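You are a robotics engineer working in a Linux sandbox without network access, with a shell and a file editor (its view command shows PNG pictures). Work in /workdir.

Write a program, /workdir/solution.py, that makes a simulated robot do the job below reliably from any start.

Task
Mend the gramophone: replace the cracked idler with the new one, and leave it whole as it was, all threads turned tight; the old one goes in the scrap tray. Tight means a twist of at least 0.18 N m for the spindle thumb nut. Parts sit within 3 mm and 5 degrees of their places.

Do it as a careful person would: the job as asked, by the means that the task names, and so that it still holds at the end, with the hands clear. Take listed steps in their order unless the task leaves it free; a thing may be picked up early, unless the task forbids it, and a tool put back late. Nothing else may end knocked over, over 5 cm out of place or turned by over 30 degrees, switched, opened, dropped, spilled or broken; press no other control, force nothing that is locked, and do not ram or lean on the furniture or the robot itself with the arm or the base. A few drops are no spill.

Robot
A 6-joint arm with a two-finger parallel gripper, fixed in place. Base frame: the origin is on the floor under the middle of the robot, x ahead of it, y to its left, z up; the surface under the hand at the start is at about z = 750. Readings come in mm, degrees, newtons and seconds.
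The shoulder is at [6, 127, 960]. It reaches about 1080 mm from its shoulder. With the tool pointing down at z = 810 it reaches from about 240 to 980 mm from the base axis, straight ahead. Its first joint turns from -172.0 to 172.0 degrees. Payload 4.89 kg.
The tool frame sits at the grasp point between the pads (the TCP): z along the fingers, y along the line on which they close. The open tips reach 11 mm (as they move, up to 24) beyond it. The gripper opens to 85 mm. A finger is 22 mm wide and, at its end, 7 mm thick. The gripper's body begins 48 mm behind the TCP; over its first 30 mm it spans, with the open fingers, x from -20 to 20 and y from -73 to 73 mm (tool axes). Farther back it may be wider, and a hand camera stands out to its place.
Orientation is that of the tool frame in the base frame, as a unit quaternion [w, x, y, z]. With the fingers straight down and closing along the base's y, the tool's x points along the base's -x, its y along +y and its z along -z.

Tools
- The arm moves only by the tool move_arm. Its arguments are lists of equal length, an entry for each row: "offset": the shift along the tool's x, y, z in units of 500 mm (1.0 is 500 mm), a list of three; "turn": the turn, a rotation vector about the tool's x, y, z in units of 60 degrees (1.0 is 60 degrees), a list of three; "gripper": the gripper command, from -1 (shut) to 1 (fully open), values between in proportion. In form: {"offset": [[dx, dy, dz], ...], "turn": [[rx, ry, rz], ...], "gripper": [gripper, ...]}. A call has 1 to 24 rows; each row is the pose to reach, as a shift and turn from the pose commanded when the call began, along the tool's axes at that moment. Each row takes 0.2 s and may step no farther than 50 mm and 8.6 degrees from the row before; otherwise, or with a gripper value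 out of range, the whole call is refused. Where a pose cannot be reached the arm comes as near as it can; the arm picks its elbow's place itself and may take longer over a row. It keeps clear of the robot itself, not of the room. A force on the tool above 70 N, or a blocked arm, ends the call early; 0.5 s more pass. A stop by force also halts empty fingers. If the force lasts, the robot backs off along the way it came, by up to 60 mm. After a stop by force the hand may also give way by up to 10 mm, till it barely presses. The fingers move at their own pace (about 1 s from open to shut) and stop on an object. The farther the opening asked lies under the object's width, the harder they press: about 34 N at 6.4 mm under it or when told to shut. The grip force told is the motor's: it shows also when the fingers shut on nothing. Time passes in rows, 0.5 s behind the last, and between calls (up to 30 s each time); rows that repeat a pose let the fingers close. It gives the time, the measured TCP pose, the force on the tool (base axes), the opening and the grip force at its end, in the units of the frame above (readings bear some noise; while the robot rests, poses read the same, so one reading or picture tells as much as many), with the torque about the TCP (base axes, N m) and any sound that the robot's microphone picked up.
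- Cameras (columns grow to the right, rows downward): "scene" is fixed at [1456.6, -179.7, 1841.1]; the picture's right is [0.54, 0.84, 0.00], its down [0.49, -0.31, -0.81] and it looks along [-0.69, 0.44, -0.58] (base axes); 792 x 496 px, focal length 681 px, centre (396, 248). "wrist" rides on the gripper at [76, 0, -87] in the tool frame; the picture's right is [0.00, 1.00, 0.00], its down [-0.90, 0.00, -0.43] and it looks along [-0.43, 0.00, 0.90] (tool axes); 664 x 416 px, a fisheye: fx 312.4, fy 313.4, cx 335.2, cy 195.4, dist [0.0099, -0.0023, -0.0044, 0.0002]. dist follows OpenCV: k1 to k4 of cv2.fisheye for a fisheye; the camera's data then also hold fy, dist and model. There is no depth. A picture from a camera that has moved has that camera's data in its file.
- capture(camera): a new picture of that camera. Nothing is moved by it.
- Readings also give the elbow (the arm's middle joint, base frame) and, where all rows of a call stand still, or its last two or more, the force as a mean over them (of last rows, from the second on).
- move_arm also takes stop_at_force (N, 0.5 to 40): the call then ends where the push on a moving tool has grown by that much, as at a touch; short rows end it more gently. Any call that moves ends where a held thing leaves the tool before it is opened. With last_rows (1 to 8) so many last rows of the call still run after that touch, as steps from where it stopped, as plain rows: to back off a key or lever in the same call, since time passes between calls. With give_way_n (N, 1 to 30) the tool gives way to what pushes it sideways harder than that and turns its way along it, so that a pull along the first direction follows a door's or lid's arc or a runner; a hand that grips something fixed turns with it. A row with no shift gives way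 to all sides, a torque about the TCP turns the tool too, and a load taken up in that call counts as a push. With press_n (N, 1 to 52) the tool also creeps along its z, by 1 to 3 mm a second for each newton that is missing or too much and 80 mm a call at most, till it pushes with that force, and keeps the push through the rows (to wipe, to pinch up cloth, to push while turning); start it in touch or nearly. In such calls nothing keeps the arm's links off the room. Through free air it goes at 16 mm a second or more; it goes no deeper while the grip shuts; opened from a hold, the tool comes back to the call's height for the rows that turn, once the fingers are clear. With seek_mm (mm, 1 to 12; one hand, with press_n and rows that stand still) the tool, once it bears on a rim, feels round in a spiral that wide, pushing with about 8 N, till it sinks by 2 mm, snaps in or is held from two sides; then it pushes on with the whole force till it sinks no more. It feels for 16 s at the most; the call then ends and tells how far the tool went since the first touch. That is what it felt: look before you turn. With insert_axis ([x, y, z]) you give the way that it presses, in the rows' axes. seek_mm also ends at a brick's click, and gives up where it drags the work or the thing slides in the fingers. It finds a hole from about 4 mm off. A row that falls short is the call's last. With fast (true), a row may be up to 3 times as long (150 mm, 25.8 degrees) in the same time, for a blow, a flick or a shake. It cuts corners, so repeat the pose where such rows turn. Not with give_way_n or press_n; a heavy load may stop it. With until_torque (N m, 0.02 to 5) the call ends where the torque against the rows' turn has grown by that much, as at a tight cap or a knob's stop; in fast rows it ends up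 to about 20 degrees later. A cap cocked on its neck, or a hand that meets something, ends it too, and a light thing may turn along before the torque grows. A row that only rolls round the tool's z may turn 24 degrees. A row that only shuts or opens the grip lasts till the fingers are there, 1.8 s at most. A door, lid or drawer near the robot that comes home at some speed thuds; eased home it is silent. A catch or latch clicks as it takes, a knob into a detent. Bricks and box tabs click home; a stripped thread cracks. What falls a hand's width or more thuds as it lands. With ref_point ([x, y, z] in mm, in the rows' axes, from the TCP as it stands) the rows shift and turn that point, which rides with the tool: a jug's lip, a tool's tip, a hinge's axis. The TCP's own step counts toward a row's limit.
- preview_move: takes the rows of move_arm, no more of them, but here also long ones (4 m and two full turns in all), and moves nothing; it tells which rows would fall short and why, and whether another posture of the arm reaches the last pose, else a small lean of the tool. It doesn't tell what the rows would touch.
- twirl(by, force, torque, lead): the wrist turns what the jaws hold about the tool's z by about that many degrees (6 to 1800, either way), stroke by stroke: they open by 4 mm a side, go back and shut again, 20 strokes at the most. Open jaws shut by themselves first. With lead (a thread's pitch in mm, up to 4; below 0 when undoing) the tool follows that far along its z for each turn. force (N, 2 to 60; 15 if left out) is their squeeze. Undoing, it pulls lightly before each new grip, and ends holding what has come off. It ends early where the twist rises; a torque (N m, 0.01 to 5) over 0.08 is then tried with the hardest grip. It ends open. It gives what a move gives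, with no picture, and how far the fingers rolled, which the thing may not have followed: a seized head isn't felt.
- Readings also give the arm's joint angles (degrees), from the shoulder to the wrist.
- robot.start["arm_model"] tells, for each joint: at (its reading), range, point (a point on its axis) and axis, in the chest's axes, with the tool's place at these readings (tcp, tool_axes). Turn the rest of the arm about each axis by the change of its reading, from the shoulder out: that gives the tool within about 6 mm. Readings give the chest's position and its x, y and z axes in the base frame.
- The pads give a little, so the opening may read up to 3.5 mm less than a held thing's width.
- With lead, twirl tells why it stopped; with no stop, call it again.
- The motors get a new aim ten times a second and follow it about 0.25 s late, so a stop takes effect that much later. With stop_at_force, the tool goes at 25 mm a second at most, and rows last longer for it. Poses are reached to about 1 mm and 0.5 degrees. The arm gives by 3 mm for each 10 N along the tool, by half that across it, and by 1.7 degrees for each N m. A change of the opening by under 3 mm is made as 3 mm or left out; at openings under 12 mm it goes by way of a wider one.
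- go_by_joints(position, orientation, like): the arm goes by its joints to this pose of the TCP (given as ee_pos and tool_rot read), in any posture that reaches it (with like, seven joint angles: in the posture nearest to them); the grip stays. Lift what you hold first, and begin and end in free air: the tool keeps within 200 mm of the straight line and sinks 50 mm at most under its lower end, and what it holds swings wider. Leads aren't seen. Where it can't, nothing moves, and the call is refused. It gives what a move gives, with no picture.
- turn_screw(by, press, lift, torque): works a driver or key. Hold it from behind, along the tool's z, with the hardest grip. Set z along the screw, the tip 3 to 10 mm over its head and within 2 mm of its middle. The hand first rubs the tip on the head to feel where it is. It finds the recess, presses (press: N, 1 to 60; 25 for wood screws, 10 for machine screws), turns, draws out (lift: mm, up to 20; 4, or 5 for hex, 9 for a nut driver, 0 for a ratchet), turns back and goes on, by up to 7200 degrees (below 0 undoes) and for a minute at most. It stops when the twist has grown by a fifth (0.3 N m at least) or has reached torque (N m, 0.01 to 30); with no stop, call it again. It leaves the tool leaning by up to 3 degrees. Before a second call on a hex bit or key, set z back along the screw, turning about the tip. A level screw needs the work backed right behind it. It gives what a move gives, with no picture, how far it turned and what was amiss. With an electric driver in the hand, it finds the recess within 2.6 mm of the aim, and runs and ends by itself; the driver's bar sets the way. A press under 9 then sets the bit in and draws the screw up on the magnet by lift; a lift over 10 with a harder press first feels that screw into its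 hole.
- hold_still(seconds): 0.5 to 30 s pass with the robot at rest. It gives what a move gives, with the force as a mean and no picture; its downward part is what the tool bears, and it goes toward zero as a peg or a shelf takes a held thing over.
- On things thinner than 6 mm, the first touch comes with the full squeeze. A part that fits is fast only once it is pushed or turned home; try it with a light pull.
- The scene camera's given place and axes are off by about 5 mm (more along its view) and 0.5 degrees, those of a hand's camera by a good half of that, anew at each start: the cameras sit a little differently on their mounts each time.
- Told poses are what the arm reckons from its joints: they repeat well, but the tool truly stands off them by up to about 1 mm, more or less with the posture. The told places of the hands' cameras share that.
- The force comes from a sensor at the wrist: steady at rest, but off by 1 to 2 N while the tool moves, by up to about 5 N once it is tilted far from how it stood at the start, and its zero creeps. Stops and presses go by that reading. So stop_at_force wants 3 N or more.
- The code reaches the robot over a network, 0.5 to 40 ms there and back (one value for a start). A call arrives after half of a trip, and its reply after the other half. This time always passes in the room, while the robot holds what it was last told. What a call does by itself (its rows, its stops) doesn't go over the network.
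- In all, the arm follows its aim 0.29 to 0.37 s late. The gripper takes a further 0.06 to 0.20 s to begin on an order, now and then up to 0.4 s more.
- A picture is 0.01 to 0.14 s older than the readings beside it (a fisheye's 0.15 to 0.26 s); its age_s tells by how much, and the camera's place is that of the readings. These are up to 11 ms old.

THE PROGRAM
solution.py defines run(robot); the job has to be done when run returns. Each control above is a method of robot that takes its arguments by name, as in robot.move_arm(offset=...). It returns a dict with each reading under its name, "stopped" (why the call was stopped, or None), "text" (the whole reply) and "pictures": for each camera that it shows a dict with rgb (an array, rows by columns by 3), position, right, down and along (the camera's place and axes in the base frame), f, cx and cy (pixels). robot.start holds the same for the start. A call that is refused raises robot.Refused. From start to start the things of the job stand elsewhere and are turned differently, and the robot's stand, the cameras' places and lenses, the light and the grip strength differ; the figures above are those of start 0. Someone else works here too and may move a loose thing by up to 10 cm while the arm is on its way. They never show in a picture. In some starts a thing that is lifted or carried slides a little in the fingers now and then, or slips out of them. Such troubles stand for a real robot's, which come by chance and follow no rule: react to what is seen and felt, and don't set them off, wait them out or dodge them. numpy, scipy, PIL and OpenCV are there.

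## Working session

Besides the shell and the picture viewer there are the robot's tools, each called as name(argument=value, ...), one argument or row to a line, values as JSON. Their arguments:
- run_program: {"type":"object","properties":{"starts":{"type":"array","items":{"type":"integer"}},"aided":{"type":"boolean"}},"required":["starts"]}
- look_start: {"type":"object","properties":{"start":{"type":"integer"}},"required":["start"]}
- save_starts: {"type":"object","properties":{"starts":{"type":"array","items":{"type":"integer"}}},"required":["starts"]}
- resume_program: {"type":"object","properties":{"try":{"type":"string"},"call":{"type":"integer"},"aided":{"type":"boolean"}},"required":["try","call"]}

Start 0 reads:
t: 0.0
ee_pos: [473.4, 323.4, 1102.3]
tool_rot: [0.0, 0.0, 1.0, 0.0]
contact_force: [0.1, 0.1, 0.0]
torque: [-0.01, 0.01, 0.01]
opening: 85.0
grasp_force: 0.0
joint angles: [23.2, 2.4, 0.0, 93.5, 95.9, 90.0, 23.2]
elbow: [73.1, 13.1, 1385.0]
chest position: [-0.1, -0.1, 960.0]
chest axes: [[1.0, -0.0002, 0.0], [0.0002, 1.0, 0.0], [0.0, 0.0, 1.0]]
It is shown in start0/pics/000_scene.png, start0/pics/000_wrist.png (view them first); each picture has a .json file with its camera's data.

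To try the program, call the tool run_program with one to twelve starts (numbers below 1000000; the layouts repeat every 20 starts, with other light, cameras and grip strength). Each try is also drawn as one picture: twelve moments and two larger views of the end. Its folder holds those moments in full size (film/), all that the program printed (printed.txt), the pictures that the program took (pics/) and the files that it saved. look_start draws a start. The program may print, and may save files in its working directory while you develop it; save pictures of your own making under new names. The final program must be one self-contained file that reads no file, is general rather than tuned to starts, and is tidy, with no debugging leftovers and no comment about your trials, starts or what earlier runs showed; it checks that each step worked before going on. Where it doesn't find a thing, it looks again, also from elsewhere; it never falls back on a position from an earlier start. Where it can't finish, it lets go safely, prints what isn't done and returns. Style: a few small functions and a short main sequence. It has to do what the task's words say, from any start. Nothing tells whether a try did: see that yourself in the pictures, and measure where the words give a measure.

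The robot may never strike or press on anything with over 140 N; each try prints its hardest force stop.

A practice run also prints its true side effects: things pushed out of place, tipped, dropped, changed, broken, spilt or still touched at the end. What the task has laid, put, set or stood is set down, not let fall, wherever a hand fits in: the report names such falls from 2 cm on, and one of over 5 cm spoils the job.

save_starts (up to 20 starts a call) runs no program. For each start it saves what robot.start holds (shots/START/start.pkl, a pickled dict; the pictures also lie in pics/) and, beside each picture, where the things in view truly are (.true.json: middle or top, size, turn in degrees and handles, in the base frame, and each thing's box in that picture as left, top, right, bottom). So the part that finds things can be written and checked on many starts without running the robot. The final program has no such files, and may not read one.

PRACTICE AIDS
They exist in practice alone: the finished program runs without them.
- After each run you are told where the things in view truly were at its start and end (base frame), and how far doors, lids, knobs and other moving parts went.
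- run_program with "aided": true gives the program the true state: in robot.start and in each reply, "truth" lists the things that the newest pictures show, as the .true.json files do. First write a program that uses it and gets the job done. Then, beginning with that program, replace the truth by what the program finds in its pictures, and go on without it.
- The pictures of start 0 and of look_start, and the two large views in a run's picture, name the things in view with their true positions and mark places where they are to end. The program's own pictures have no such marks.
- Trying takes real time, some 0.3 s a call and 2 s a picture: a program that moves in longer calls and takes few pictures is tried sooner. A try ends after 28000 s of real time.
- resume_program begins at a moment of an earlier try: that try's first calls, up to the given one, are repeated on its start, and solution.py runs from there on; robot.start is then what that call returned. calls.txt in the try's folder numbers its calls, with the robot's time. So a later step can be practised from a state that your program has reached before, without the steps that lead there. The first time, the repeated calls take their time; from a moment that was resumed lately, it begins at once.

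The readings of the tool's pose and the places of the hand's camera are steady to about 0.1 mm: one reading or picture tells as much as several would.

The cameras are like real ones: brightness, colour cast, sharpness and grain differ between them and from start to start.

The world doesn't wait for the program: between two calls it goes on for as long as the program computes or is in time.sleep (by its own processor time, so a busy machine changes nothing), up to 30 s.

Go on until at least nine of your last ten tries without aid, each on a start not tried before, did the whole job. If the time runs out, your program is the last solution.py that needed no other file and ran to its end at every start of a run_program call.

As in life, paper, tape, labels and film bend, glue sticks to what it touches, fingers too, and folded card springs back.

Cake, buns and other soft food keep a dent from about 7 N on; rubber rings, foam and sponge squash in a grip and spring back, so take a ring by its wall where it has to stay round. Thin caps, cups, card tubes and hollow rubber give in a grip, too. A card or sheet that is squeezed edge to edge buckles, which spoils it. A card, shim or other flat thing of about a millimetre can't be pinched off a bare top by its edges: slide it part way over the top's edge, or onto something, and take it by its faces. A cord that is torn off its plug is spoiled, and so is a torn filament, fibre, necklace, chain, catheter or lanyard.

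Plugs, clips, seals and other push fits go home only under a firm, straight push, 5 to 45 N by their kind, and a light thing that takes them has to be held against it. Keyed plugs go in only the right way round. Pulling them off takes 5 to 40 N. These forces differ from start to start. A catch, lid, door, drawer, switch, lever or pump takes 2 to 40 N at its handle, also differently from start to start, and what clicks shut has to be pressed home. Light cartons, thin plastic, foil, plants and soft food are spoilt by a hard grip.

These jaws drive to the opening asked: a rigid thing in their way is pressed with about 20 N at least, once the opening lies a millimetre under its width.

```bash
cd /workdir; ls -laR . | head -50; cat start0/pics/*.json; nproc; python3 -V
```

```text
.:
total 16
drwxr-xr-x  4 agent agent 4096 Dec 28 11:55 .
drwxr-xr-x 22 root  root  4096 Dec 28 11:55 ..
drwxr-xr-x  2 agent agent 4096 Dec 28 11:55 pics
drwxr-xr-x  3 agent agent 4096 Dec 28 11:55 start0

./pics:
total 8
drwxr-xr-x 2 agent agent 4096 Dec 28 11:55 .
drwxr-xr-x 4 agent agent 4096 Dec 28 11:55 ..

./start0:
total 12
drwxr-xr-x 3 agent agent 4096 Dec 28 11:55 .
drwxr-xr-x 4 agent agent 4096 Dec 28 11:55 ..
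drwxr-xr-x 2 agent agent 4096 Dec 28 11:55 pics

./start0/pics:
total 1064
drwxr-xr-x 2 agent agent   4096 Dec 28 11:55 .
drwxr-xr-x 3 agent agent   4096 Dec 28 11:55 ..
-rw-r--r-- 1 agent agent    197 Jan  1  1970 000_scene.json
-rw-r--r-- 1 agent agent 695286 Jan  1  1970 000_scene.png
-rw-r--r-- 1 agent agent    272 Jan  1  1970 000_wrist.json
-rw-r--r-- 1 agent agent 375460 Jan  1  1970 000_wrist.png
{"position": [1456.6, -179.7, 1841.1], "right": [0.5372, 0.8435, 0.0], "down": [0.4893, -0.3116, -0.8145], "along": [-0.6871, 0.4375, -0.5801], "f": 681.4, "cx": 396.0, "cy": 248.0, "age_s": 0.075}{"position": [397.3, 322.6, 1188.9], "right": [-0.0018, 1.0, -0.0018], "down": [0.9031, 0.0025, 0.4295], "along": [0.4295, -0.0008, -0.9031], "f": 312.4, "cx": 335.2, "cy": 195.4, "fy": 313.4, "dist": [0.0099, -0.0023, -0.0044, 0.0002], "model": "fisheye", "age_s": 0.214}2
Python 3.13.15
```

View /workdir/start0/pics/000_scene.png

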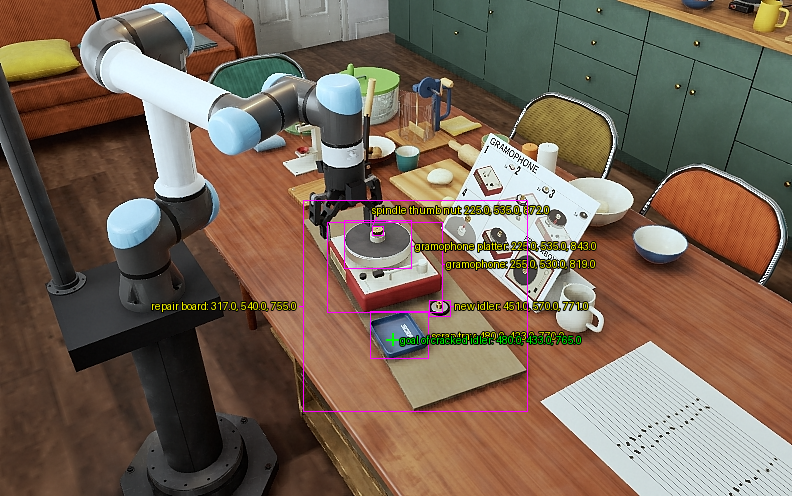

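View /workdir/start0/pics/000_wrist.png

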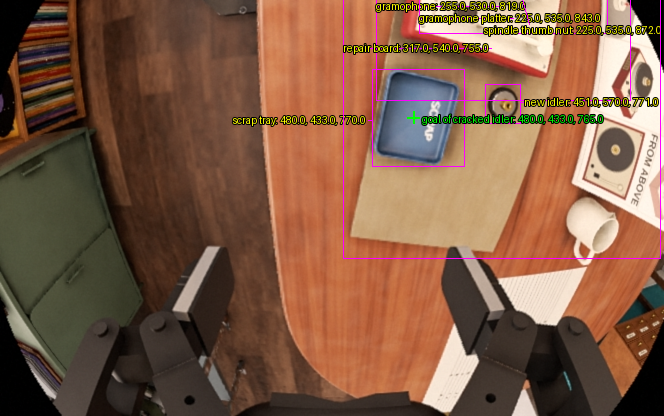

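save_starts(
  starts=[0,1,2,3,4,5,6,7,8,9,10,11,12,13,14,15,16,17,18,19],
)

```text
shots/0: start.pkl, pics/000_scene.true.json, pics/000_wrist.true.json
shots/1: start.pkl, pics/000_scene.true.json, pics/000_wrist.true.json
shots/2: start.pkl, pics/000_scene.true.json, pics/000_wrist.true.json
shots/3: start.pkl, pics/000_scene.true.json, pics/000_wrist.true.json
shots/4: start.pkl, pics/000_scene.true.json, pics/000_wrist.true.json
shots/5: start.pkl, pics/000_scene.true.json, pics/000_wrist.true.json
shots/6: start.pkl, pics/000_scene.true.json, pics/000_wrist.true.json
shots/7: start.pkl, pics/000_scene.true.json, pics/000_wrist.true.json
shots/8: start.pkl, pics/000_scene.true.json, pics/000_wrist.true.json
shots/9: start.pkl, pics/000_scene.true.json, pics/000_wrist.true.json
shots/10: start.pkl, pics/000_scene.true.json, pics/000_wrist.true.json
shots/11: start.pkl, pics/000_scene.true.json, pics/000_wrist.true.json
shots/12: start.pkl, pics/000_scene.true.json, pics/000_wrist.true.json
shots/13: start.pkl, pics/000_scene.true.json, pics/000_wrist.true.json
shots/14: start.pkl, pics/000_scene.true.json, pics/000_wrist.true.json
shots/15: start.pkl, pics/000_scene.true.json, pics/000_wrist.true.json
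shots/16: start.pkl, pics/000_scene.true.json, pics/000_wrist.true.json
shots/17: start.pkl, pics/000_scene.true.json, pics/000_wrist.true.json
shots/18: start.pkl, pics/000_scene.true.json, pics/000_wrist.true.json
shots/19: start.pkl, pics/000_scene.true.json, pics/000_wrist.true.json
```

```bash
cd /workdir; ls -R shots | head -30; cat shots/0/pics/*.true.json
```

```text
shots:
0
1
10
11
12
13
14
15
16
17
18
19
2
3
4
5
6
7
8
9

shots/0:
pics
start.pkl

shots/0/pics:
000_scene.json
000_scene.png
000_scene.true.json
{"time_s": 0.0, "things": [{"name": "gramophone", "centre": [255.0, 530.0, 819.0], "size": [270.0, 210.0, 116.0], "yaw": -9.0, "tilt": 0, "foot_top_z": [761.0, 877.0], "box": [327, 222, 442, 312]}, {"name": "new idler", "centre": [451.0, 570.0, 771.0], "size": [49.0, 49.0, 20.0], "yaw": -9.0, "tilt": 0, "foot_top_z": [761.0, 781.0], "box": [429, 300, 450, 316]}, {"name": "gramophone platter", "centre": [225.0, 535.0, 843.0], "size": [169.0, 169.0, 43.0], "yaw": -9.0, "tilt": 0, "foot_top_z": [822.0, 865.0], "box": [344, 220, 411, 268]}, {"name": "spindle thumb nut", "centre": [225.0, 535.0, 872.0], "size": [26.0, 26.0, 14.0], "yaw": -9.0, "tilt": 0, "foot_top_z": [865.0, 879.0], "box": [372, 226, 383, 235]}, {"name": "scrap", "top": [480.0, 433.0, 765.0], "size": [114.0, 94.0], "yaw": -9.0}, {"name": "scrap tray", "centre": [480.0, 433.0, 770.0], "size": [120.0, 100.0, 18.0], "yaw": -9.0, "tilt": 0, "foot_top_z": [761.0, 779.0], "box": [370, 311, 428, 358]}, {"name": "repair board", "centre": [317.0, 540.0, 755.0], "size": [770.0, 270.0, 11.0], "yaw": -9.0, "tilt": 0, "foot_top_z": [750.0, 761.0], "box": [303, 200, 527, 411]}]}{"time_s": 0.0, "things": [{"name": "gramophone", "centre": [255.0, 530.0, 819.0], "size": [270.0, 210.0, 116.0], "yaw": -9.0, "tilt":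 0, "foot_top_z": [761.0, 877.0], "box": [376, -150, 630, 100]}, {"name": "new idler", "centre": [451.0, 570.0, 771.0], "size": [49.0, 49.0, 20.0], "yaw": -9.0, "tilt": 0, "foot_top_z": [761.0, 781.0], "box": [485, 84, 520, 123]}, {"name": "gramophone platter", "centre": [225.0, 535.0, 843.0], "size": [169.0, 169.0, 43.0], "yaw": -9.0, "tilt": 0, "foot_top_z": [822.0, 865.0], "box": [419, -144, 607, 33]}, {"name": "spindle thumb nut", "centre": [225.0, 535.0, 872.0], "size": [26.0, 26.0, 14.0], "yaw": -9.0, "tilt": 0, "foot_top_z": [865.0, 879.0], "box": [508, -90, 550, -52]}, {"name": "scrap", "top": [480.0, 433.0, 765.0], "size": [114.0, 94.0], "yaw": -9.0}, {"name": "scrap tray", "centre": [480.0, 433.0, 770.0], "size": [120.0, 100.0, 18.0], "yaw": -9.0, "tilt": 0, "foot_top_z": [761.0, 779.0], "box": [372, 69, 464, 166]}, {"name": "repair board", "centre": [317.0, 540.0, 755.0], "size": [770.0, 270.0, 11.0], "yaw": -9.0, "tilt": 0, "foot_top_z": [750.0, 761.0], "box": [343, -160, 660, 258]}]}
```

```bash
cd /workdir; cat > dump.py <<'E'
import json,pickle,numpy as np
for s in range(20):
    d=pickle.load(open(f'shots/{s}/start.pkl','rb'))
    t=json.load(open(f'shots/{s}/pics/000_scene.true.json'))
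    print('==',s,d['ee_pos'],d['tool_rot'],d.get('joint angles',d.get('joint_angles')), 'cam',d['pictures']['scene']['position'])
    for th in t['things']:
        print('   ',th['name'],th.get('centre',th.get('top')),th['size'],th['yaw'],th.get('foot_top_z'))
d=pickle.load(open('shots/0/start.pkl','rb'))
for k,v in d.items():
    if k=='pictures':
        for c,p in v.items(): print(c,{a:(b if a!='rgb' else b.shape) for a,b in p.items()})
    else: print(k,v)
E
python3 dump.py
```

```text
== 0 [473.4, 323.4, 1102.3] [0.0, 0.0, 1.0, 0.0] [23.2, 2.4, 0.0, 93.5, 95.9, 90.0, 23.2] cam [1456.6 -179.7 1841.1]
    gramophone [255.0, 530.0, 819.0] [270.0, 210.0, 116.0] -9.0 [761.0, 877.0]
    new idler [451.0, 570.0, 771.0] [49.0, 49.0, 20.0] -9.0 [761.0, 781.0]
    gramophone platter [225.0, 535.0, 843.0] [169.0, 169.0, 43.0] -9.0 [822.0, 865.0]
    spindle thumb nut [225.0, 535.0, 872.0] [26.0, 26.0, 14.0] -9.0 [865.0, 879.0]
    scrap [480.0, 433.0, 765.0] [114.0, 94.0] -9.0 None
    scrap tray [480.0, 433.0, 770.0] [120.0, 100.0, 18.0] -9.0 [761.0, 779.0]
    repair board [317.0, 540.0, 755.0] [770.0, 270.0, 11.0] -9.0 [750.0, 761.0]
== 1 [466.7, 355.7, 1100.5] [0.001, 0.0, 1.0, 0.001] [26.8, 4.5, 0.0, 91.6, 96.1, 90.0, 26.8] cam [ 832.6  422.9 1510.9]
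    gramophone [111.0, 599.0, 819.0] [270.0, 210.0, 116.0] -7.0 [761.0, 877.0]
    new idler [306.0, 645.0, 771.0] [49.0, 49.0, 20.0] -7.0 [761.0, 781.0]
    gramophone platter [81.0, 603.0, 843.0] [169.0, 169.0, 43.0] -7.0 [822.0, 865.0]
    spindle thumb nut [81.0, 603.0, 872.0] [26.0, 26.0, 14.0] -7.0 [865.0, 879.0]
    scrap [340.0, 510.0, 765.0] [114.0, 94.0] -7.0 None
    scrap tray [340.0, 510.0, 770.0] [120.0, 100.0, 18.0] -7.0 [761.0, 779.0]
== 2 [42.3, 576.1, 1046.6] [0.0, 0.0, 1.0, 0.0] [78.3, 10.7, 0.0, 92.4, 103.1, 90.0, 78.3] cam [ 770.6  265.  1645.3]
    gramophone [424.0, 598.0, 819.0] [270.0, 210.0, 116.0] 4.0 [761.0, 877.0]
    new idler [607.0, 680.0, 771.0] [49.0, 49.0, 20.0] 4.0 [761.0, 781.0]
    gramophone platter [394.0, 596.0, 843.0] [169.0, 169.0, 43.0] 4.0 [822.0, 865.0]
    spindle thumb nut [394.0, 596.0, 872.0] [26.0, 26.0, 14.0] 4.0 [865.0, 879.0]
    scrap [665.0, 554.0, 765.0] [114.0, 94.0] 4.0 NoneTraceback (most recent call last):
  File "/workdir/dump.py", line 7, in <module>
    print('   ',th['name'],th.get('centre',th.get('top')),th['size'],th['yaw'],th.get('foot_top_z'))
                                                          ~~^^^^^^^^
KeyError: 'size'
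```

```bash
cd /workdir; mkdir -p v; python3 -c "
from PIL import Image
for k in range(0,20,4):
  im=Image.new('RGB',(792*2,496*2))
  for i in range(4):
    im.paste(Image.open(f'shots/{k+i}/pics/000_scene.png'),((i%2)*792,(i//2)*496))
  im.save(f'v/sc{k}.png')
im=Image.new('RGB',(400*4,250*5))
for i in range(20):
    im.paste(Image.open(f'shots/{i}/pics/000_wrist.png').resize((400,250)),((i%4)*400,(i//4)*250))
im.save('v/wr.png')
Image.open('shots/0/pics/000_scene.png').crop((300,120,620,420)).resize((1280,1200),Image.LANCZOS).save('v/z0.png')
"
```

```text
(no output)
```

```bash
cd /workdir; sed -i "s/th\['size'\],th\['yaw'\]/th.get('size'),th.get('yaw')/; s/^        print('   ',th/        if 'size' not in th: print(th)\n        if th['name'] not in ('scrap','spindle thumb nut'): print('   ',th/" dump.py; python3 dump.py
```

```text
== 0 [473.4, 323.4, 1102.3] [0.0, 0.0, 1.0, 0.0] [23.2, 2.4, 0.0, 93.5, 95.9, 90.0, 23.2] cam [1456.6 -179.7 1841.1]
    gramophone [255.0, 530.0, 819.0] [270.0, 210.0, 116.0] -9.0 [761.0, 877.0]
    new idler [451.0, 570.0, 771.0] [49.0, 49.0, 20.0] -9.0 [761.0, 781.0]
    gramophone platter [225.0, 535.0, 843.0] [169.0, 169.0, 43.0] -9.0 [822.0, 865.0]
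    scrap tray [480.0, 433.0, 770.0] [120.0, 100.0, 18.0] -9.0 [761.0, 779.0]
    repair board [317.0, 540.0, 755.0] [770.0, 270.0, 11.0] -9.0 [750.0, 761.0]
== 1 [466.7, 355.7, 1100.5] [0.001, 0.0, 1.0, 0.001] [26.8, 4.5, 0.0, 91.6, 96.1, 90.0, 26.8] cam [ 832.6  422.9 1510.9]
    gramophone [111.0, 599.0, 819.0] [270.0, 210.0, 116.0] -7.0 [761.0, 877.0]
    new idler [306.0, 645.0, 771.0] [49.0, 49.0, 20.0] -7.0 [761.0, 781.0]
    gramophone platter [81.0, 603.0, 843.0] [169.0, 169.0, 43.0] -7.0 [822.0, 865.0]
    scrap tray [340.0, 510.0, 770.0] [120.0, 100.0, 18.0] -7.0 [761.0, 779.0]
== 2 [42.3, 576.1, 1046.6] [0.0, 0.0, 1.0, 0.0] [78.3, 10.7, 0.0, 92.4, 103.1, 90.0, 78.3] cam [ 770.6  265.  1645.3]
    gramophone [424.0, 598.0, 819.0] [270.0, 210.0, 116.0] 4.0 [761.0, 877.0]
    new idler [607.0, 680.0, 771.0] [49.0, 49.0, 20.0] 4.0 [761.0, 781.0]
    gramophone platter [394.0, 596.0, 843.0] [169.0, 169.0, 43.0] 4.0 [822.0, 865.0]
{'name': 'nutcracker lever', 'centre': [-100.0, 858.0, 946.0], 'handles': [[-100.0, 872.0, 1038.0]], 'moves': 'turns', 'axis': [1.0, 0.0, 0.0], 'pivot': [-100.0, 843.0, 807.0], 'now': -95.0, 'shut_open': [-95.0, 0.0], 'box': [289, 0, 304, 56]}
    nutcracker lever [-100.0, 858.0, 946.0] None None None
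    nutcracker [-100.0, 735.0, 784.0] [120.0, 270.0, 68.0] 0.0 [750.0, 818.0]
== 3 [79.7, 501.6, 1112.3] [0.0, 0.0, 1.0, 0.001] [72.3, -1.0, 0.0, 95.5, 94.5, 89.9, 72.3] cam [ 776.9 -146.1 1817.9]
    gramophone [151.0, 480.0, 819.0] [270.0, 210.0, 116.0] -4.0 [761.0, 877.0]
    new idler [343.0, 538.0, 771.0] [49.0, 49.0, 20.0] -4.0 [761.0, 781.0]
    gramophone platter [121.0, 482.0, 843.0] [169.0, 169.0, 43.0] -4.0 [822.0, 865.0]
    repair board [212.0, 496.0, 755.0] [770.0, 270.0, 11.0] -4.0 [750.0, 761.0]
    gramophone leaflet [280.0, 776.0, 883.0] [420.0, 193.0, 265.0] -1.0 [750.0, 1015.0]
== 4 [554.8, 79.0, 1075.5] [0.0, 0.0, 1.0, 0.0] [-6.4, -0.5, 0.0, 100.4, 99.9, 90.0, -6.4] cam [1118.2  290.1 1521.7]
    gramophone [377.0, 559.0, 819.0] [270.0, 210.0, 116.0] -2.0 [761.0, 877.0]
    new idler [567.0, 621.0, 771.0] [49.0, 49.0, 20.0] -2.0 [761.0, 781.0]
    gramophone platter [347.0, 560.0, 843.0] [169.0, 169.0, 43.0] -2.0 [822.0, 865.0]
== 5 [521.4, 205.3, 1094.0] [0.0, 0.0, 1.0, 0.0] [8.6, -0.3, 0.0, 97.4, 97.1, 90.0, 8.6] cam [ 770.7  235.6 1619.3]
    gramophone [278.0, 538.0, 819.0] [270.0, 210.0, 116.0] -6.0 [761.0, 877.0]
    new idler [472.0, 589.0, 771.0] [49.0, 49.0, 20.0] -6.0 [761.0, 781.0]
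    gramophone platter [248.0, 541.0, 843.0] [169.0, 169.0, 43.0] -6.0 [822.0, 865.0]
    scrap tray [509.0, 455.0, 770.0] [120.0, 100.0, 18.0] -6.0 [761.0, 779.0]
== 6 [173.8, 446.3, 1136.2] [-0.001, 0.001, 1.0, 0.0] [58.8, -6.9, 0.0, 97.5, 90.5, 89.9, 58.8] cam [ 841.6  407.9 1641.9]
    gramophone [275.0, 638.0, 819.0] [270.0, 210.0, 116.0] -11.0 [761.0, 877.0]
    new idler [472.0, 672.0, 771.0] [49.0, 49.0, 20.0] -11.0 [761.0, 781.0]
    gramophone platter [245.0, 644.0, 843.0] [169.0, 169.0, 43.0] -11.0 [822.0, 865.0]
== 7 [552.2, 96.5, 1037.6] [-0.003, 0.001, 1.0, 0.0] [-4.4, 0.9, 0.0, 104.6, 105.2, 90.0, -4.3] cam [ 935.   -63.5 1499.2]
    gramophone [385.0, 537.0, 819.0] [270.0, 210.0, 116.0] 5.0 [761.0, 877.0]
    new idler [565.0, 625.0, 771.0] [49.0, 49.0, 20.0] 5.0 [761.0, 781.0]
    gramophone platter [355.0, 535.0, 843.0] [169.0, 169.0, 43.0] 5.0 [822.0, 865.0]
== 8 [210.1, 448.7, 1116.6] [0.0, 0.0, 1.0, 0.0] [55.0, -5.1, 0.0, 98.7, 93.6, 90.0, 55.1] cam [ 749.   123.9 1567.1]
    gramophone [271.0, 483.0, 819.0] [270.0, 210.0, 116.0] 8.0 [761.0, 877.0]
    new idler [447.0, 579.0, 771.0] [49.0, 49.0, 20.0] 8.0 [761.0, 781.0]
    gramophone platter [241.0, 479.0, 843.0] [169.0, 169.0, 43.0] 8.0 [822.0, 865.0]
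    repair board [327.0, 511.0, 755.0] [770.0, 270.0, 11.0] 8.0 [750.0, 761.0]
== 9 [-45.1, 589.5, 1051.1] [0.0, 0.0, 1.0, 0.002] [87.2, 13.5, 0.0, 88.3, 101.9, 90.0, 87.2] cam [ 859.1  115.8 1527.7]
    gramophone [205.0, 424.0, 819.0] [270.0, 210.0, 116.0] -15.0 [761.0, 877.0]
    new idler [404.0, 442.0, 771.0] [49.0, 49.0, 20.0] -15.0 [761.0, 781.0]
    gramophone platter [176.0, 432.0, 843.0] [169.0, 169.0, 43.0] -15.0 [822.0, 865.0]
{'name': 'nutcracker lever', 'centre': [-250.0, 708.0, 946.0], 'handles': [[-250.0, 722.0, 1038.0]], 'moves': 'turns', 'axis': [1.0, 0.0, 0.0], 'pivot': [-250.0, 693.0, 807.0], 'now': -95.0, 'shut_open': [-95.0, 0.0], 'box': [392, 19, 413, 104]}
    nutcracker lever [-250.0, 708.0, 946.0] None None None
    nutcracker [-250.0, 585.0, 784.0] [120.0, 270.0, 68.0] 0.0 [750.0, 818.0]
{'name': 'masa ball', 'centre': [51.0, 801.0, 783.0], 'corners': [[73.0, 805.0, 783.0], [45.0, 822.0, 782.0], [29.0, 797.0, 782.0], [53.0, 779.0, 783.0]], 'top_z': 801.0, 'box': [495, 154, 506, 168]}
    masa ball [51.0, 801.0, 783.0] None None None
{'name': 'pastry dough', 'centre': [-90.0, 870.0, 783.0], 'corners': [[-53.0, 877.0, 781.0], [-92.0, 912.0, 782.0], [-125.0, 864.0, 784.0], [-87.0, 829.0, 782.0]], 'top_z': 803.0, 'box': [479, 112, 513, 135]}
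    pastry dough [-90.0, 870.0, 783.0] None None None
    pastry board [-50.0, 870.0, 758.0] [240.0, 300.0, 16.0] -90.0 [750.0, 766.0]
{'name': 'cherry stoner plunger', 'centre': [-440.0, 570.0, 937.0], 'handles': [[-440.0, 570.0, 953.0]], 'moves': 'slides', 'axis': [0.0, 0.0, -1.0], 'now': -0.0, 'shut_open': [0.0, 34.0], 'box': [309, 18, 325, 62]}
    cherry stoner plunger [-440.0, 570.0, 937.0] None None None
{'name': 'masa ball', 'centre': [61.0, 891.0, 783.0], 'corners': [[83.0, 895.0, 783.0], [55.0, 912.0, 782.0], [39.0, 887.0, 782.0], [63.0, 869.0, 783.0]], 'top_z': 801.0}
    masa ball [61.0, 891.0, 783.0] None None None
    scrap cup [-245.0, 850.0, 780.0] [80.0, 76.0, 60.0] -90.0 [750.0, 810.0]
== 10 [245.2, 421.6, 1059.9] [0.001, -0.001, 1.0, 0.001] [49.4, -5.8, 0.0, 107.8, 102.1, 90.0, 49.2] cam [ 992.9  224.3 1868.9]
    gramophone [242.0, 461.0, 819.0] [270.0, 210.0, 116.0] 9.0 [761.0, 877.0]
    new idler [416.0, 561.0, 771.0] [49.0, 49.0, 20.0] 9.0 [761.0, 781.0]
    gramophone platter [212.0, 457.0, 843.0] [169.0, 169.0, 43.0] 9.0 [822.0, 865.0]
    repair board [298.0, 491.0, 755.0] [770.0, 270.0, 11.0] 9.0 [750.0, 761.0]
    scrap tray [487.0, 441.0, 770.0] [120.0, 100.0, 18.0] 9.0 [761.0, 779.0]
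== 11 [432.1, 288.6, 1068.8] [-0.001, 0.0, 1.0, 0.0] [21.2, -4.5, 0.0, 105.2, 100.7, 89.9, 21.2] cam [-314.6  247.8 1546.3]
    gramophone [171.0, 604.0, 819.0] [270.0, 210.0, 116.0] -12.0 [761.0, 877.0]
    new idler [370.0, 632.0, 771.0] [49.0, 49.0, 20.0] -12.0 [761.0, 781.0]
    gramophone platter [142.0, 611.0, 843.0] [169.0, 169.0, 43.0] -12.0 [822.0, 865.0]
    scrap tray [390.0, 494.0, 770.0] [120.0, 100.0, 18.0] -12.0 [761.0, 779.0]
== 12 [548.0, 139.5, 1123.2] [0.0, 0.0, 1.0, 0.0] [0.7, -0.2, 0.0, 93.1, 92.9, 90.0, 0.7] cam [1188.1  425.3 1468.2]
    gramophone [379.0, 633.0, 819.0] [270.0, 210.0, 116.0] 2.0 [761.0, 877.0]
    new idler [564.0, 710.0, 771.0] [49.0, 49.0, 20.0] 2.0 [761.0, 781.0]
    gramophone platter [349.0, 632.0, 843.0] [169.0, 169.0, 43.0] 2.0 [822.0, 865.0]
== 13 [458.2, 368.0, 1036.6] [0.0, 0.0, 1.0, 0.0] [28.4, 6.4, 0.0, 98.9, 105.3, 90.0, 28.4] cam [1283.4   29.5 1605.9]
    gramophone [337.0, 475.0, 819.0] [270.0, 210.0, 116.0] 0.0 [761.0, 877.0]
    new idler [526.0, 544.0, 771.0] [49.0, 49.0, 20.0] 0.0 [761.0, 781.0]
    gramophone platter [307.0, 475.0, 843.0] [169.0, 169.0, 43.0] 0.0 [822.0, 865.0]
    scrap tray [575.0, 413.0, 770.0] [120.0, 100.0, 18.0] 0.0 [761.0, 779.0]
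    repair board [397.0, 495.0, 755.0] [770.0, 270.0, 11.0] 0.0 [750.0, 761.0]
== 14 [531.3, 265.7, 1139.8] [0.0, -0.001, 1.0, 0.0] [15.1, 4.4, 0.0, 86.0, 90.3, 90.0, 15.0] cam [ 822.8  254.5 1553.1]
    gramophone [255.0, 514.0, 819.0] [270.0, 210.0, 116.0] 9.0 [761.0, 877.0]
    new idler [430.0, 613.0, 771.0] [49.0, 49.0, 20.0] 9.0 [761.0, 781.0]
    gramophone platter [226.0, 509.0, 843.0] [169.0, 169.0, 43.0] 9.0 [822.0, 865.0]
    scrap tray [500.0, 493.0, 770.0] [120.0, 100.0, 18.0] 9.0 [761.0, 779.0]
== 15 [147.2, 530.1, 1075.8] [0.0, 0.001, 1.0, 0.001] [66.2, 4.5, 0.0, 95.2, 99.8, 90.0, 66.3] cam [1266.6  112.7 1581.2]
    gramophone [313.0, 572.0, 819.0] [270.0, 210.0, 116.0] 7.0 [761.0, 877.0]
    new idler [491.0, 665.0, 771.0] [49.0, 49.0, 20.0] 7.0 [761.0, 781.0]
    gramophone platter [283.0, 569.0, 843.0] [169.0, 169.0, 43.0] 7.0 [822.0, 865.0]
    repair board [370.0, 600.0, 755.0] [770.0, 270.0, 11.0] 7.0 [750.0, 761.0]
== 16 [-125.0, 533.8, 1039.0] [-0.001, 0.0, 1.0, 0.0] [95.4, 9.4, 0.0, 95.1, 104.5, 89.9, 95.3] cam [ 713.8  277.6 1608.8]
    gramophone [219.0, 670.0, 819.0] [270.0, 210.0, 116.0] 0.0 [761.0, 877.0]
    new idler [407.0, 740.0, 771.0] [49.0, 49.0, 20.0] 0.0 [761.0, 781.0]
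    gramophone platter [189.0, 670.0, 843.0] [169.0, 169.0, 43.0] 0.0 [822.0, 865.0]
{'name': 'cherry stoner plunger', 'centre': [-390.0, 770.0, 937.0], 'handles': [[-390.0, 770.0, 953.0]], 'moves': 'slides', 'axis': [0.0, 0.0, -1.0], 'now': -0.0, 'shut_open': [0.0, 34.0], 'box': [196, 0, 206, 31]}
    cherry stoner plunger [-390.0, 770.0, 937.0] None None None
    nutcracker [-200.0, 785.0, 784.0] [120.0, 270.0, 68.0] 0.0 [750.0, 818.0]
{'name': 'nutcracker lever', 'centre': [-200.0, 908.0, 946.0], 'handles': [[-200.0, 922.0, 1038.0]], 'moves': 'turns', 'axis': [1.0, 0.0, 0.0], 'pivot': [-200.0, 893.0, 807.0], 'now': -95.0, 'shut_open': [-95.0, 0.0], 'box': [306, 0, 322, 73]}
    nutcracker lever [-200.0, 908.0, 946.0] None None None
    cherry stoner [-390.0, 780.0, 822.0] [100.0, 130.0, 145.0] 0.0 [750.0, 895.0]
== 17 [470.0, 294.1, 1094.2] [0.0, 0.001, 1.0, 0.001] [20.2, -0.4, 0.0, 97.6, 97.3, 89.9, 20.3] cam [ 905.   332.1 1458.7]
    gramophone [183.0, 518.0, 819.0] [270.0, 210.0, 116.0] 4.0 [761.0, 877.0]
    new idler [366.0, 600.0, 771.0] [49.0, 49.0, 20.0] 4.0 [761.0, 781.0]
    gramophone platter [153.0, 516.0, 843.0] [169.0, 169.0, 43.0] 4.0 [822.0, 865.0]
    scrap tray [424.0, 474.0, 770.0] [120.0, 100.0, 18.0] 4.0 [761.0, 779.0]
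== 18 [364.0, 248.4, 1088.6] [0.0, -0.001, 1.0, 0.0] [19.3, -16.6, 0.0, 112.0, 95.4, 90.0, 19.2] cam [ 947.6  133.7 1921.6]
    gramophone [288.0, 656.0, 819.0] [270.0, 210.0, 116.0] -3.0 [761.0, 877.0]
    new idler [479.0, 718.0, 771.0] [49.0, 49.0, 20.0] -3.0 [761.0, 781.0]
    gramophone platter [258.0, 657.0, 843.0] [169.0, 169.0, 43.0] -3.0 [822.0, 865.0]
== 19 [522.6, 203.0, 1094.5] [0.0, 0.0, 1.0, 0.0] [8.3, -0.3, 0.0, 97.4, 97.1, 90.0, 8.3] cam [ 934.2  170.8 1488. ]
    gramophone [221.0, 424.0, 819.0] [270.0, 210.0, 116.0] 2.0 [761.0, 877.0]
    new idler [406.0, 499.0, 771.0] [49.0, 49.0, 20.0] 2.0 [761.0, 781.0]
    gramophone platter [191.0, 423.0, 843.0] [169.0, 169.0, 43.0] 2.0 [822.0, 865.0]
    scrap tray [460.0, 371.0, 770.0] [120.0, 100.0, 18.0] 2.0 [761.0, 779.0]
stopped None
text t: 0.0
ee_pos: [473.4, 323.4, 1102.3]
tool_rot: [0.0, 0.0, 1.0, 0.0]
contact_force: [0.1, 0.1, 0.0]
torque: [-0.01, 0.01, 0.01]
opening: 85.0
grasp_force: 0.0
joint angles: [23.2, 2.4, 0.0, 93.5, 95.9, 90.0, 23.2]
elbow: [73.1, 13.1, 1385.0]
chest position: [-0.1, -0.1, 960.0]
chest axes: [[1.0, -0.0002, 0.0], [0.0002, 1.0, 0.0], [0.0, 0.0, 1.0]]
t 0.0
ee_pos [473.4, 323.4, 1102.3]
tool_rot [0.0, 0.0, 1.0, 0.0]
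contact_force [0.1, 0.1, 0.0]
torque [-0.01, 0.01, 0.01]
opening 85.0
grasp_force 0.0
joint angles [23.2, 2.4, 0.0, 93.5, 95.9, 90.0, 23.2]
elbow [73.1, 13.1, 1385.0]
chest position [-0.1, -0.1, 960.0]
chest axes [[1.0, -0.0002, 0.0], [0.0002, 1.0, 0.0], [0.0, 0.0, 1.0]]
scene {'position': array([1456.6, -179.7, 1841.1]), 'right': array([0.5372, 0.8435, 0.    ]), 'down': array([ 0.4893, -0.3116, -0.8145]), 'along': array([-0.6871,  0.4375, -0.5801]), 'f': 681.4, 'cx': 396.0, 'cy': 248.0, 'age_s': 0.075, 'rgb': (496, 792, 3)}
wrist {'position': array([ 397.3,  322.6, 1188.9]), 'right': array([-0.0018,  1.    , -0.0018]), 'down': array([0.9031, 0.0025, 0.4295]), 'along': array([ 4.295e-01, -8.000e-04, -9.031e-01]), 'f': 312.4, 'cx': 335.2, 'cy': 195.4, 'fy': 313.4, 'dist': array([ 0.0099, -0.0023, -0.0044,  0.0002]), 'model': 'fisheye', 'age_s': 0.214, 'rgb': (416, 664, 3)}
arm_model {'at': [23.25, 2.36, 0.0, 93.51, 95.89, 89.99, 23.22], 'range': [[-170.0, 170.0], [-95.0, 112.0], [0.0, 0.0], [2.0, 164.0], [-66.0, 273.0], [-170.0, 170.0], [-175.0, 175.0]], 'point': [[60.0, 0.0, 0.0], [5.5, 126.8, 0.0], [5.5, 126.8, 0.0], [73.3, 13.3, 424.6], [431.6, 167.2, 384.5], [381.5, 283.9, 384.5], [473.4, 323.4, 284.6]], 'axis': [[0.0, 0.0, 1.0], [-0.3947, 0.9188, 0.0], [0.0, 0.0, 0.0], [-0.3947, 0.9188, 0.0], [0.3947, -0.9188, 0.0], [-0.9188, -0.3947, -0.0003], [0.0003, 0.0002, -1.0]], 'slides': [False, False, False, False, False, False, False], 'tcp': [473.4, 323.5, 142.5], 'tool_axes': [[-1.0, -0.0004, -0.0003], [-0.0004, 1.0, 0.0002], [0.0003, 0.0002, -1.0]]}
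```

View /workdir/v/sc0.png

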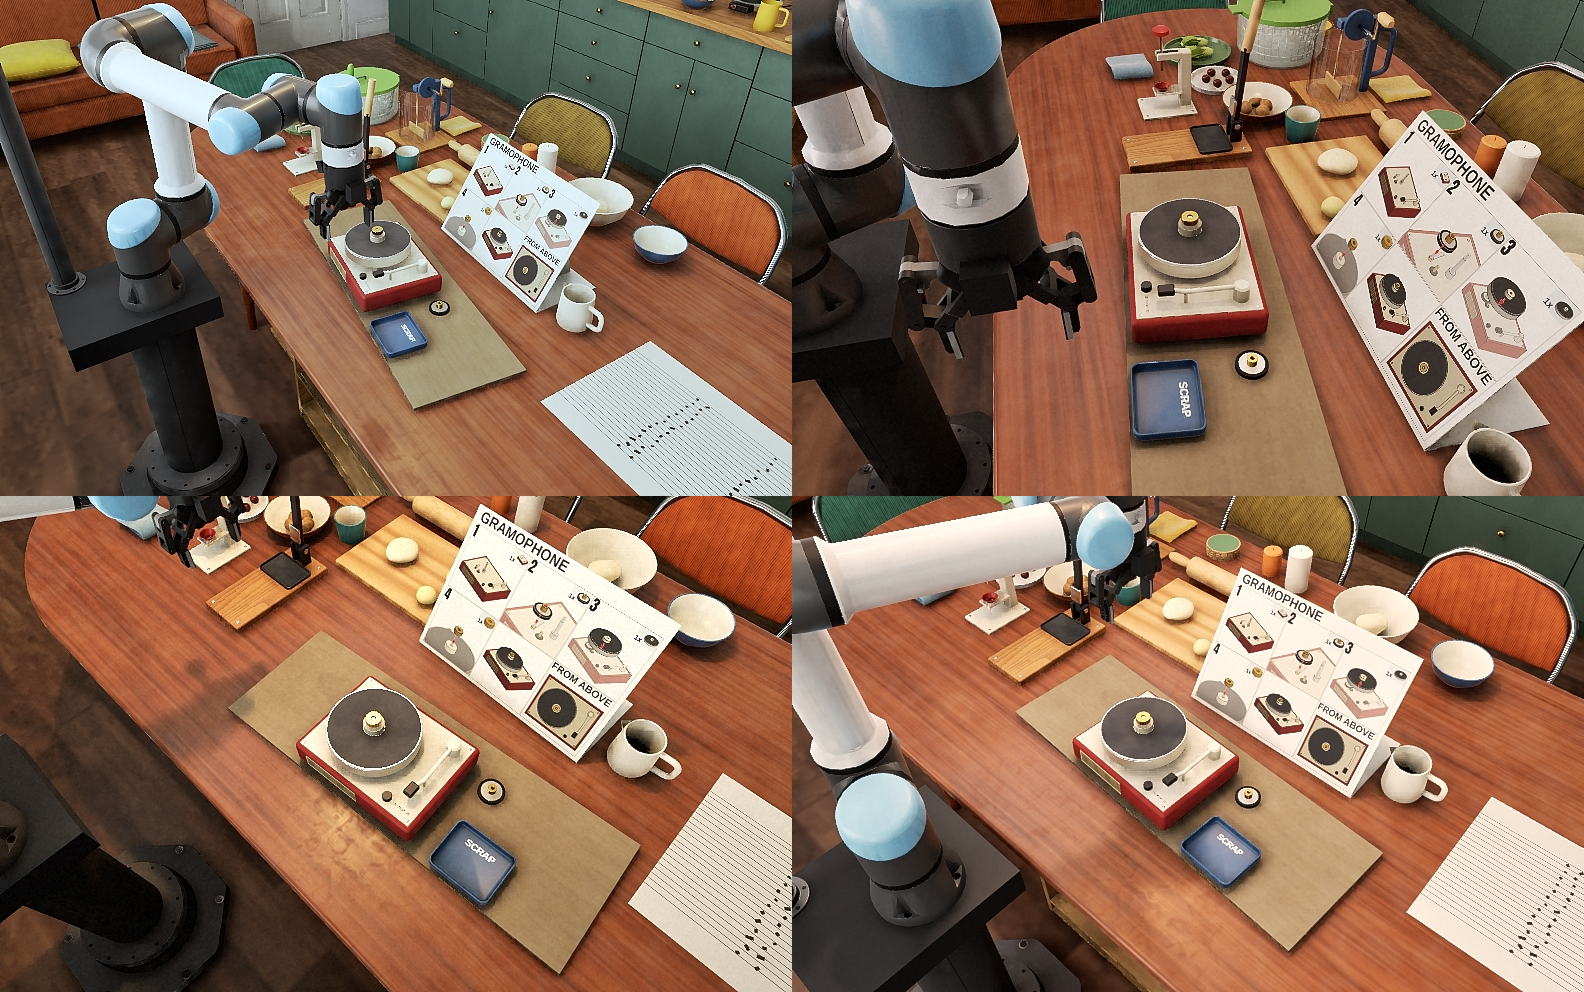

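View /workdir/v/wr.png

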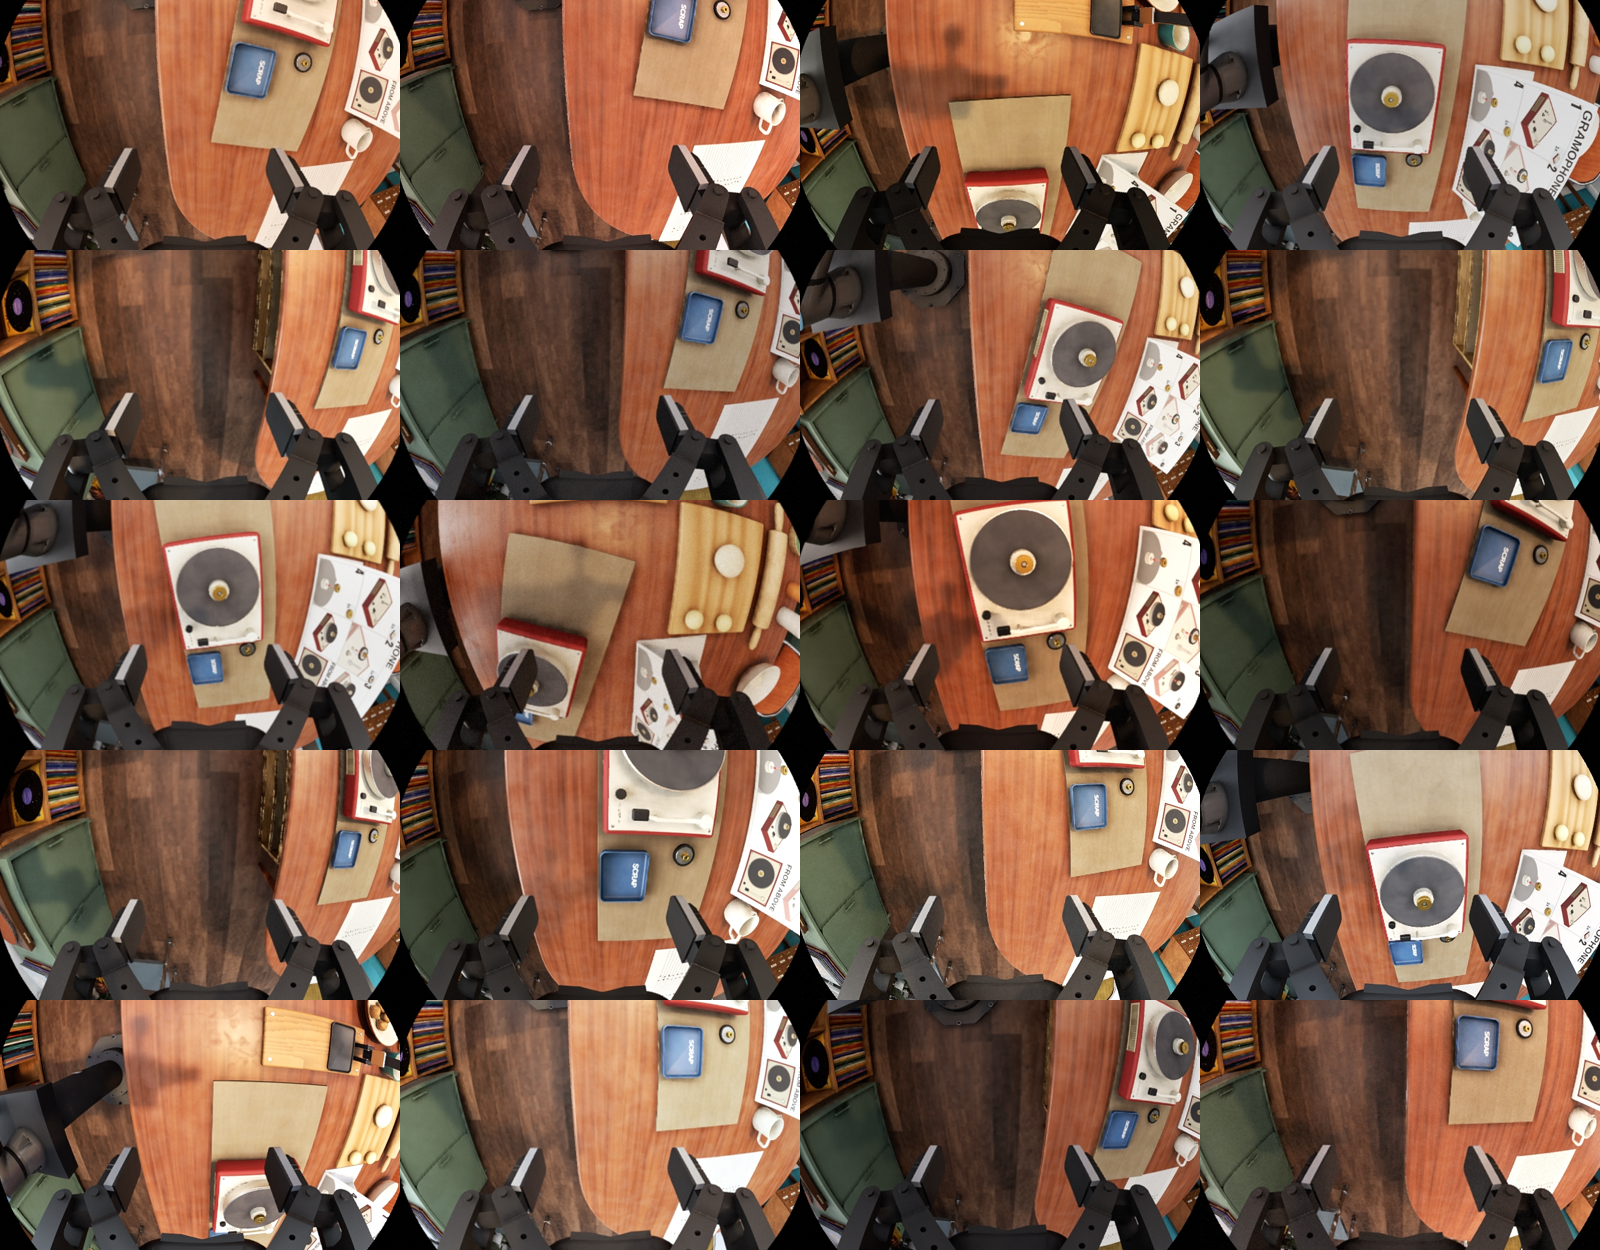

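View /workdir/v/z0.png

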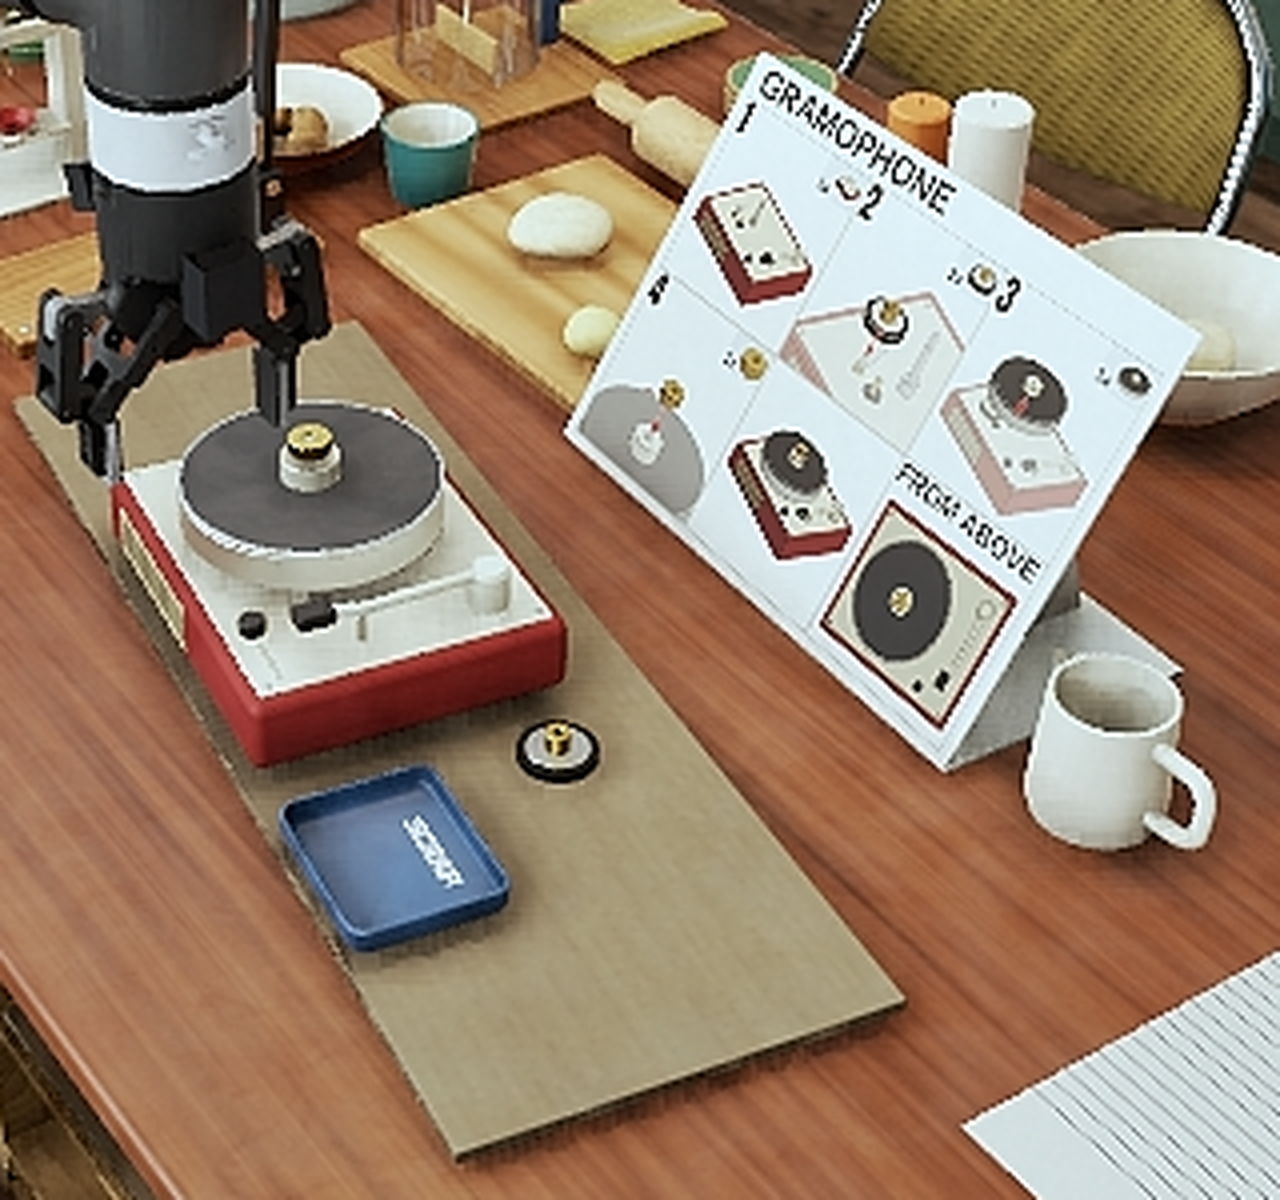

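```bash
cd /workdir; python3 -c "
from PIL import Image
im=Image.new('RGB',(480*4,300*4))
for i in range(16):
    im.paste(Image.open(f'shots/{i+4}/pics/000_scene.png').resize((480,300)),((i%4)*480,(i//4)*300))
im.save('v/sc.png')
Image.open('shots/1/pics/000_scene.png').crop((500,100,792,460)).resize((292*4,360*4),Image.LANCZOS).save('v/z1.png')
"
```

```text
(no output)
```

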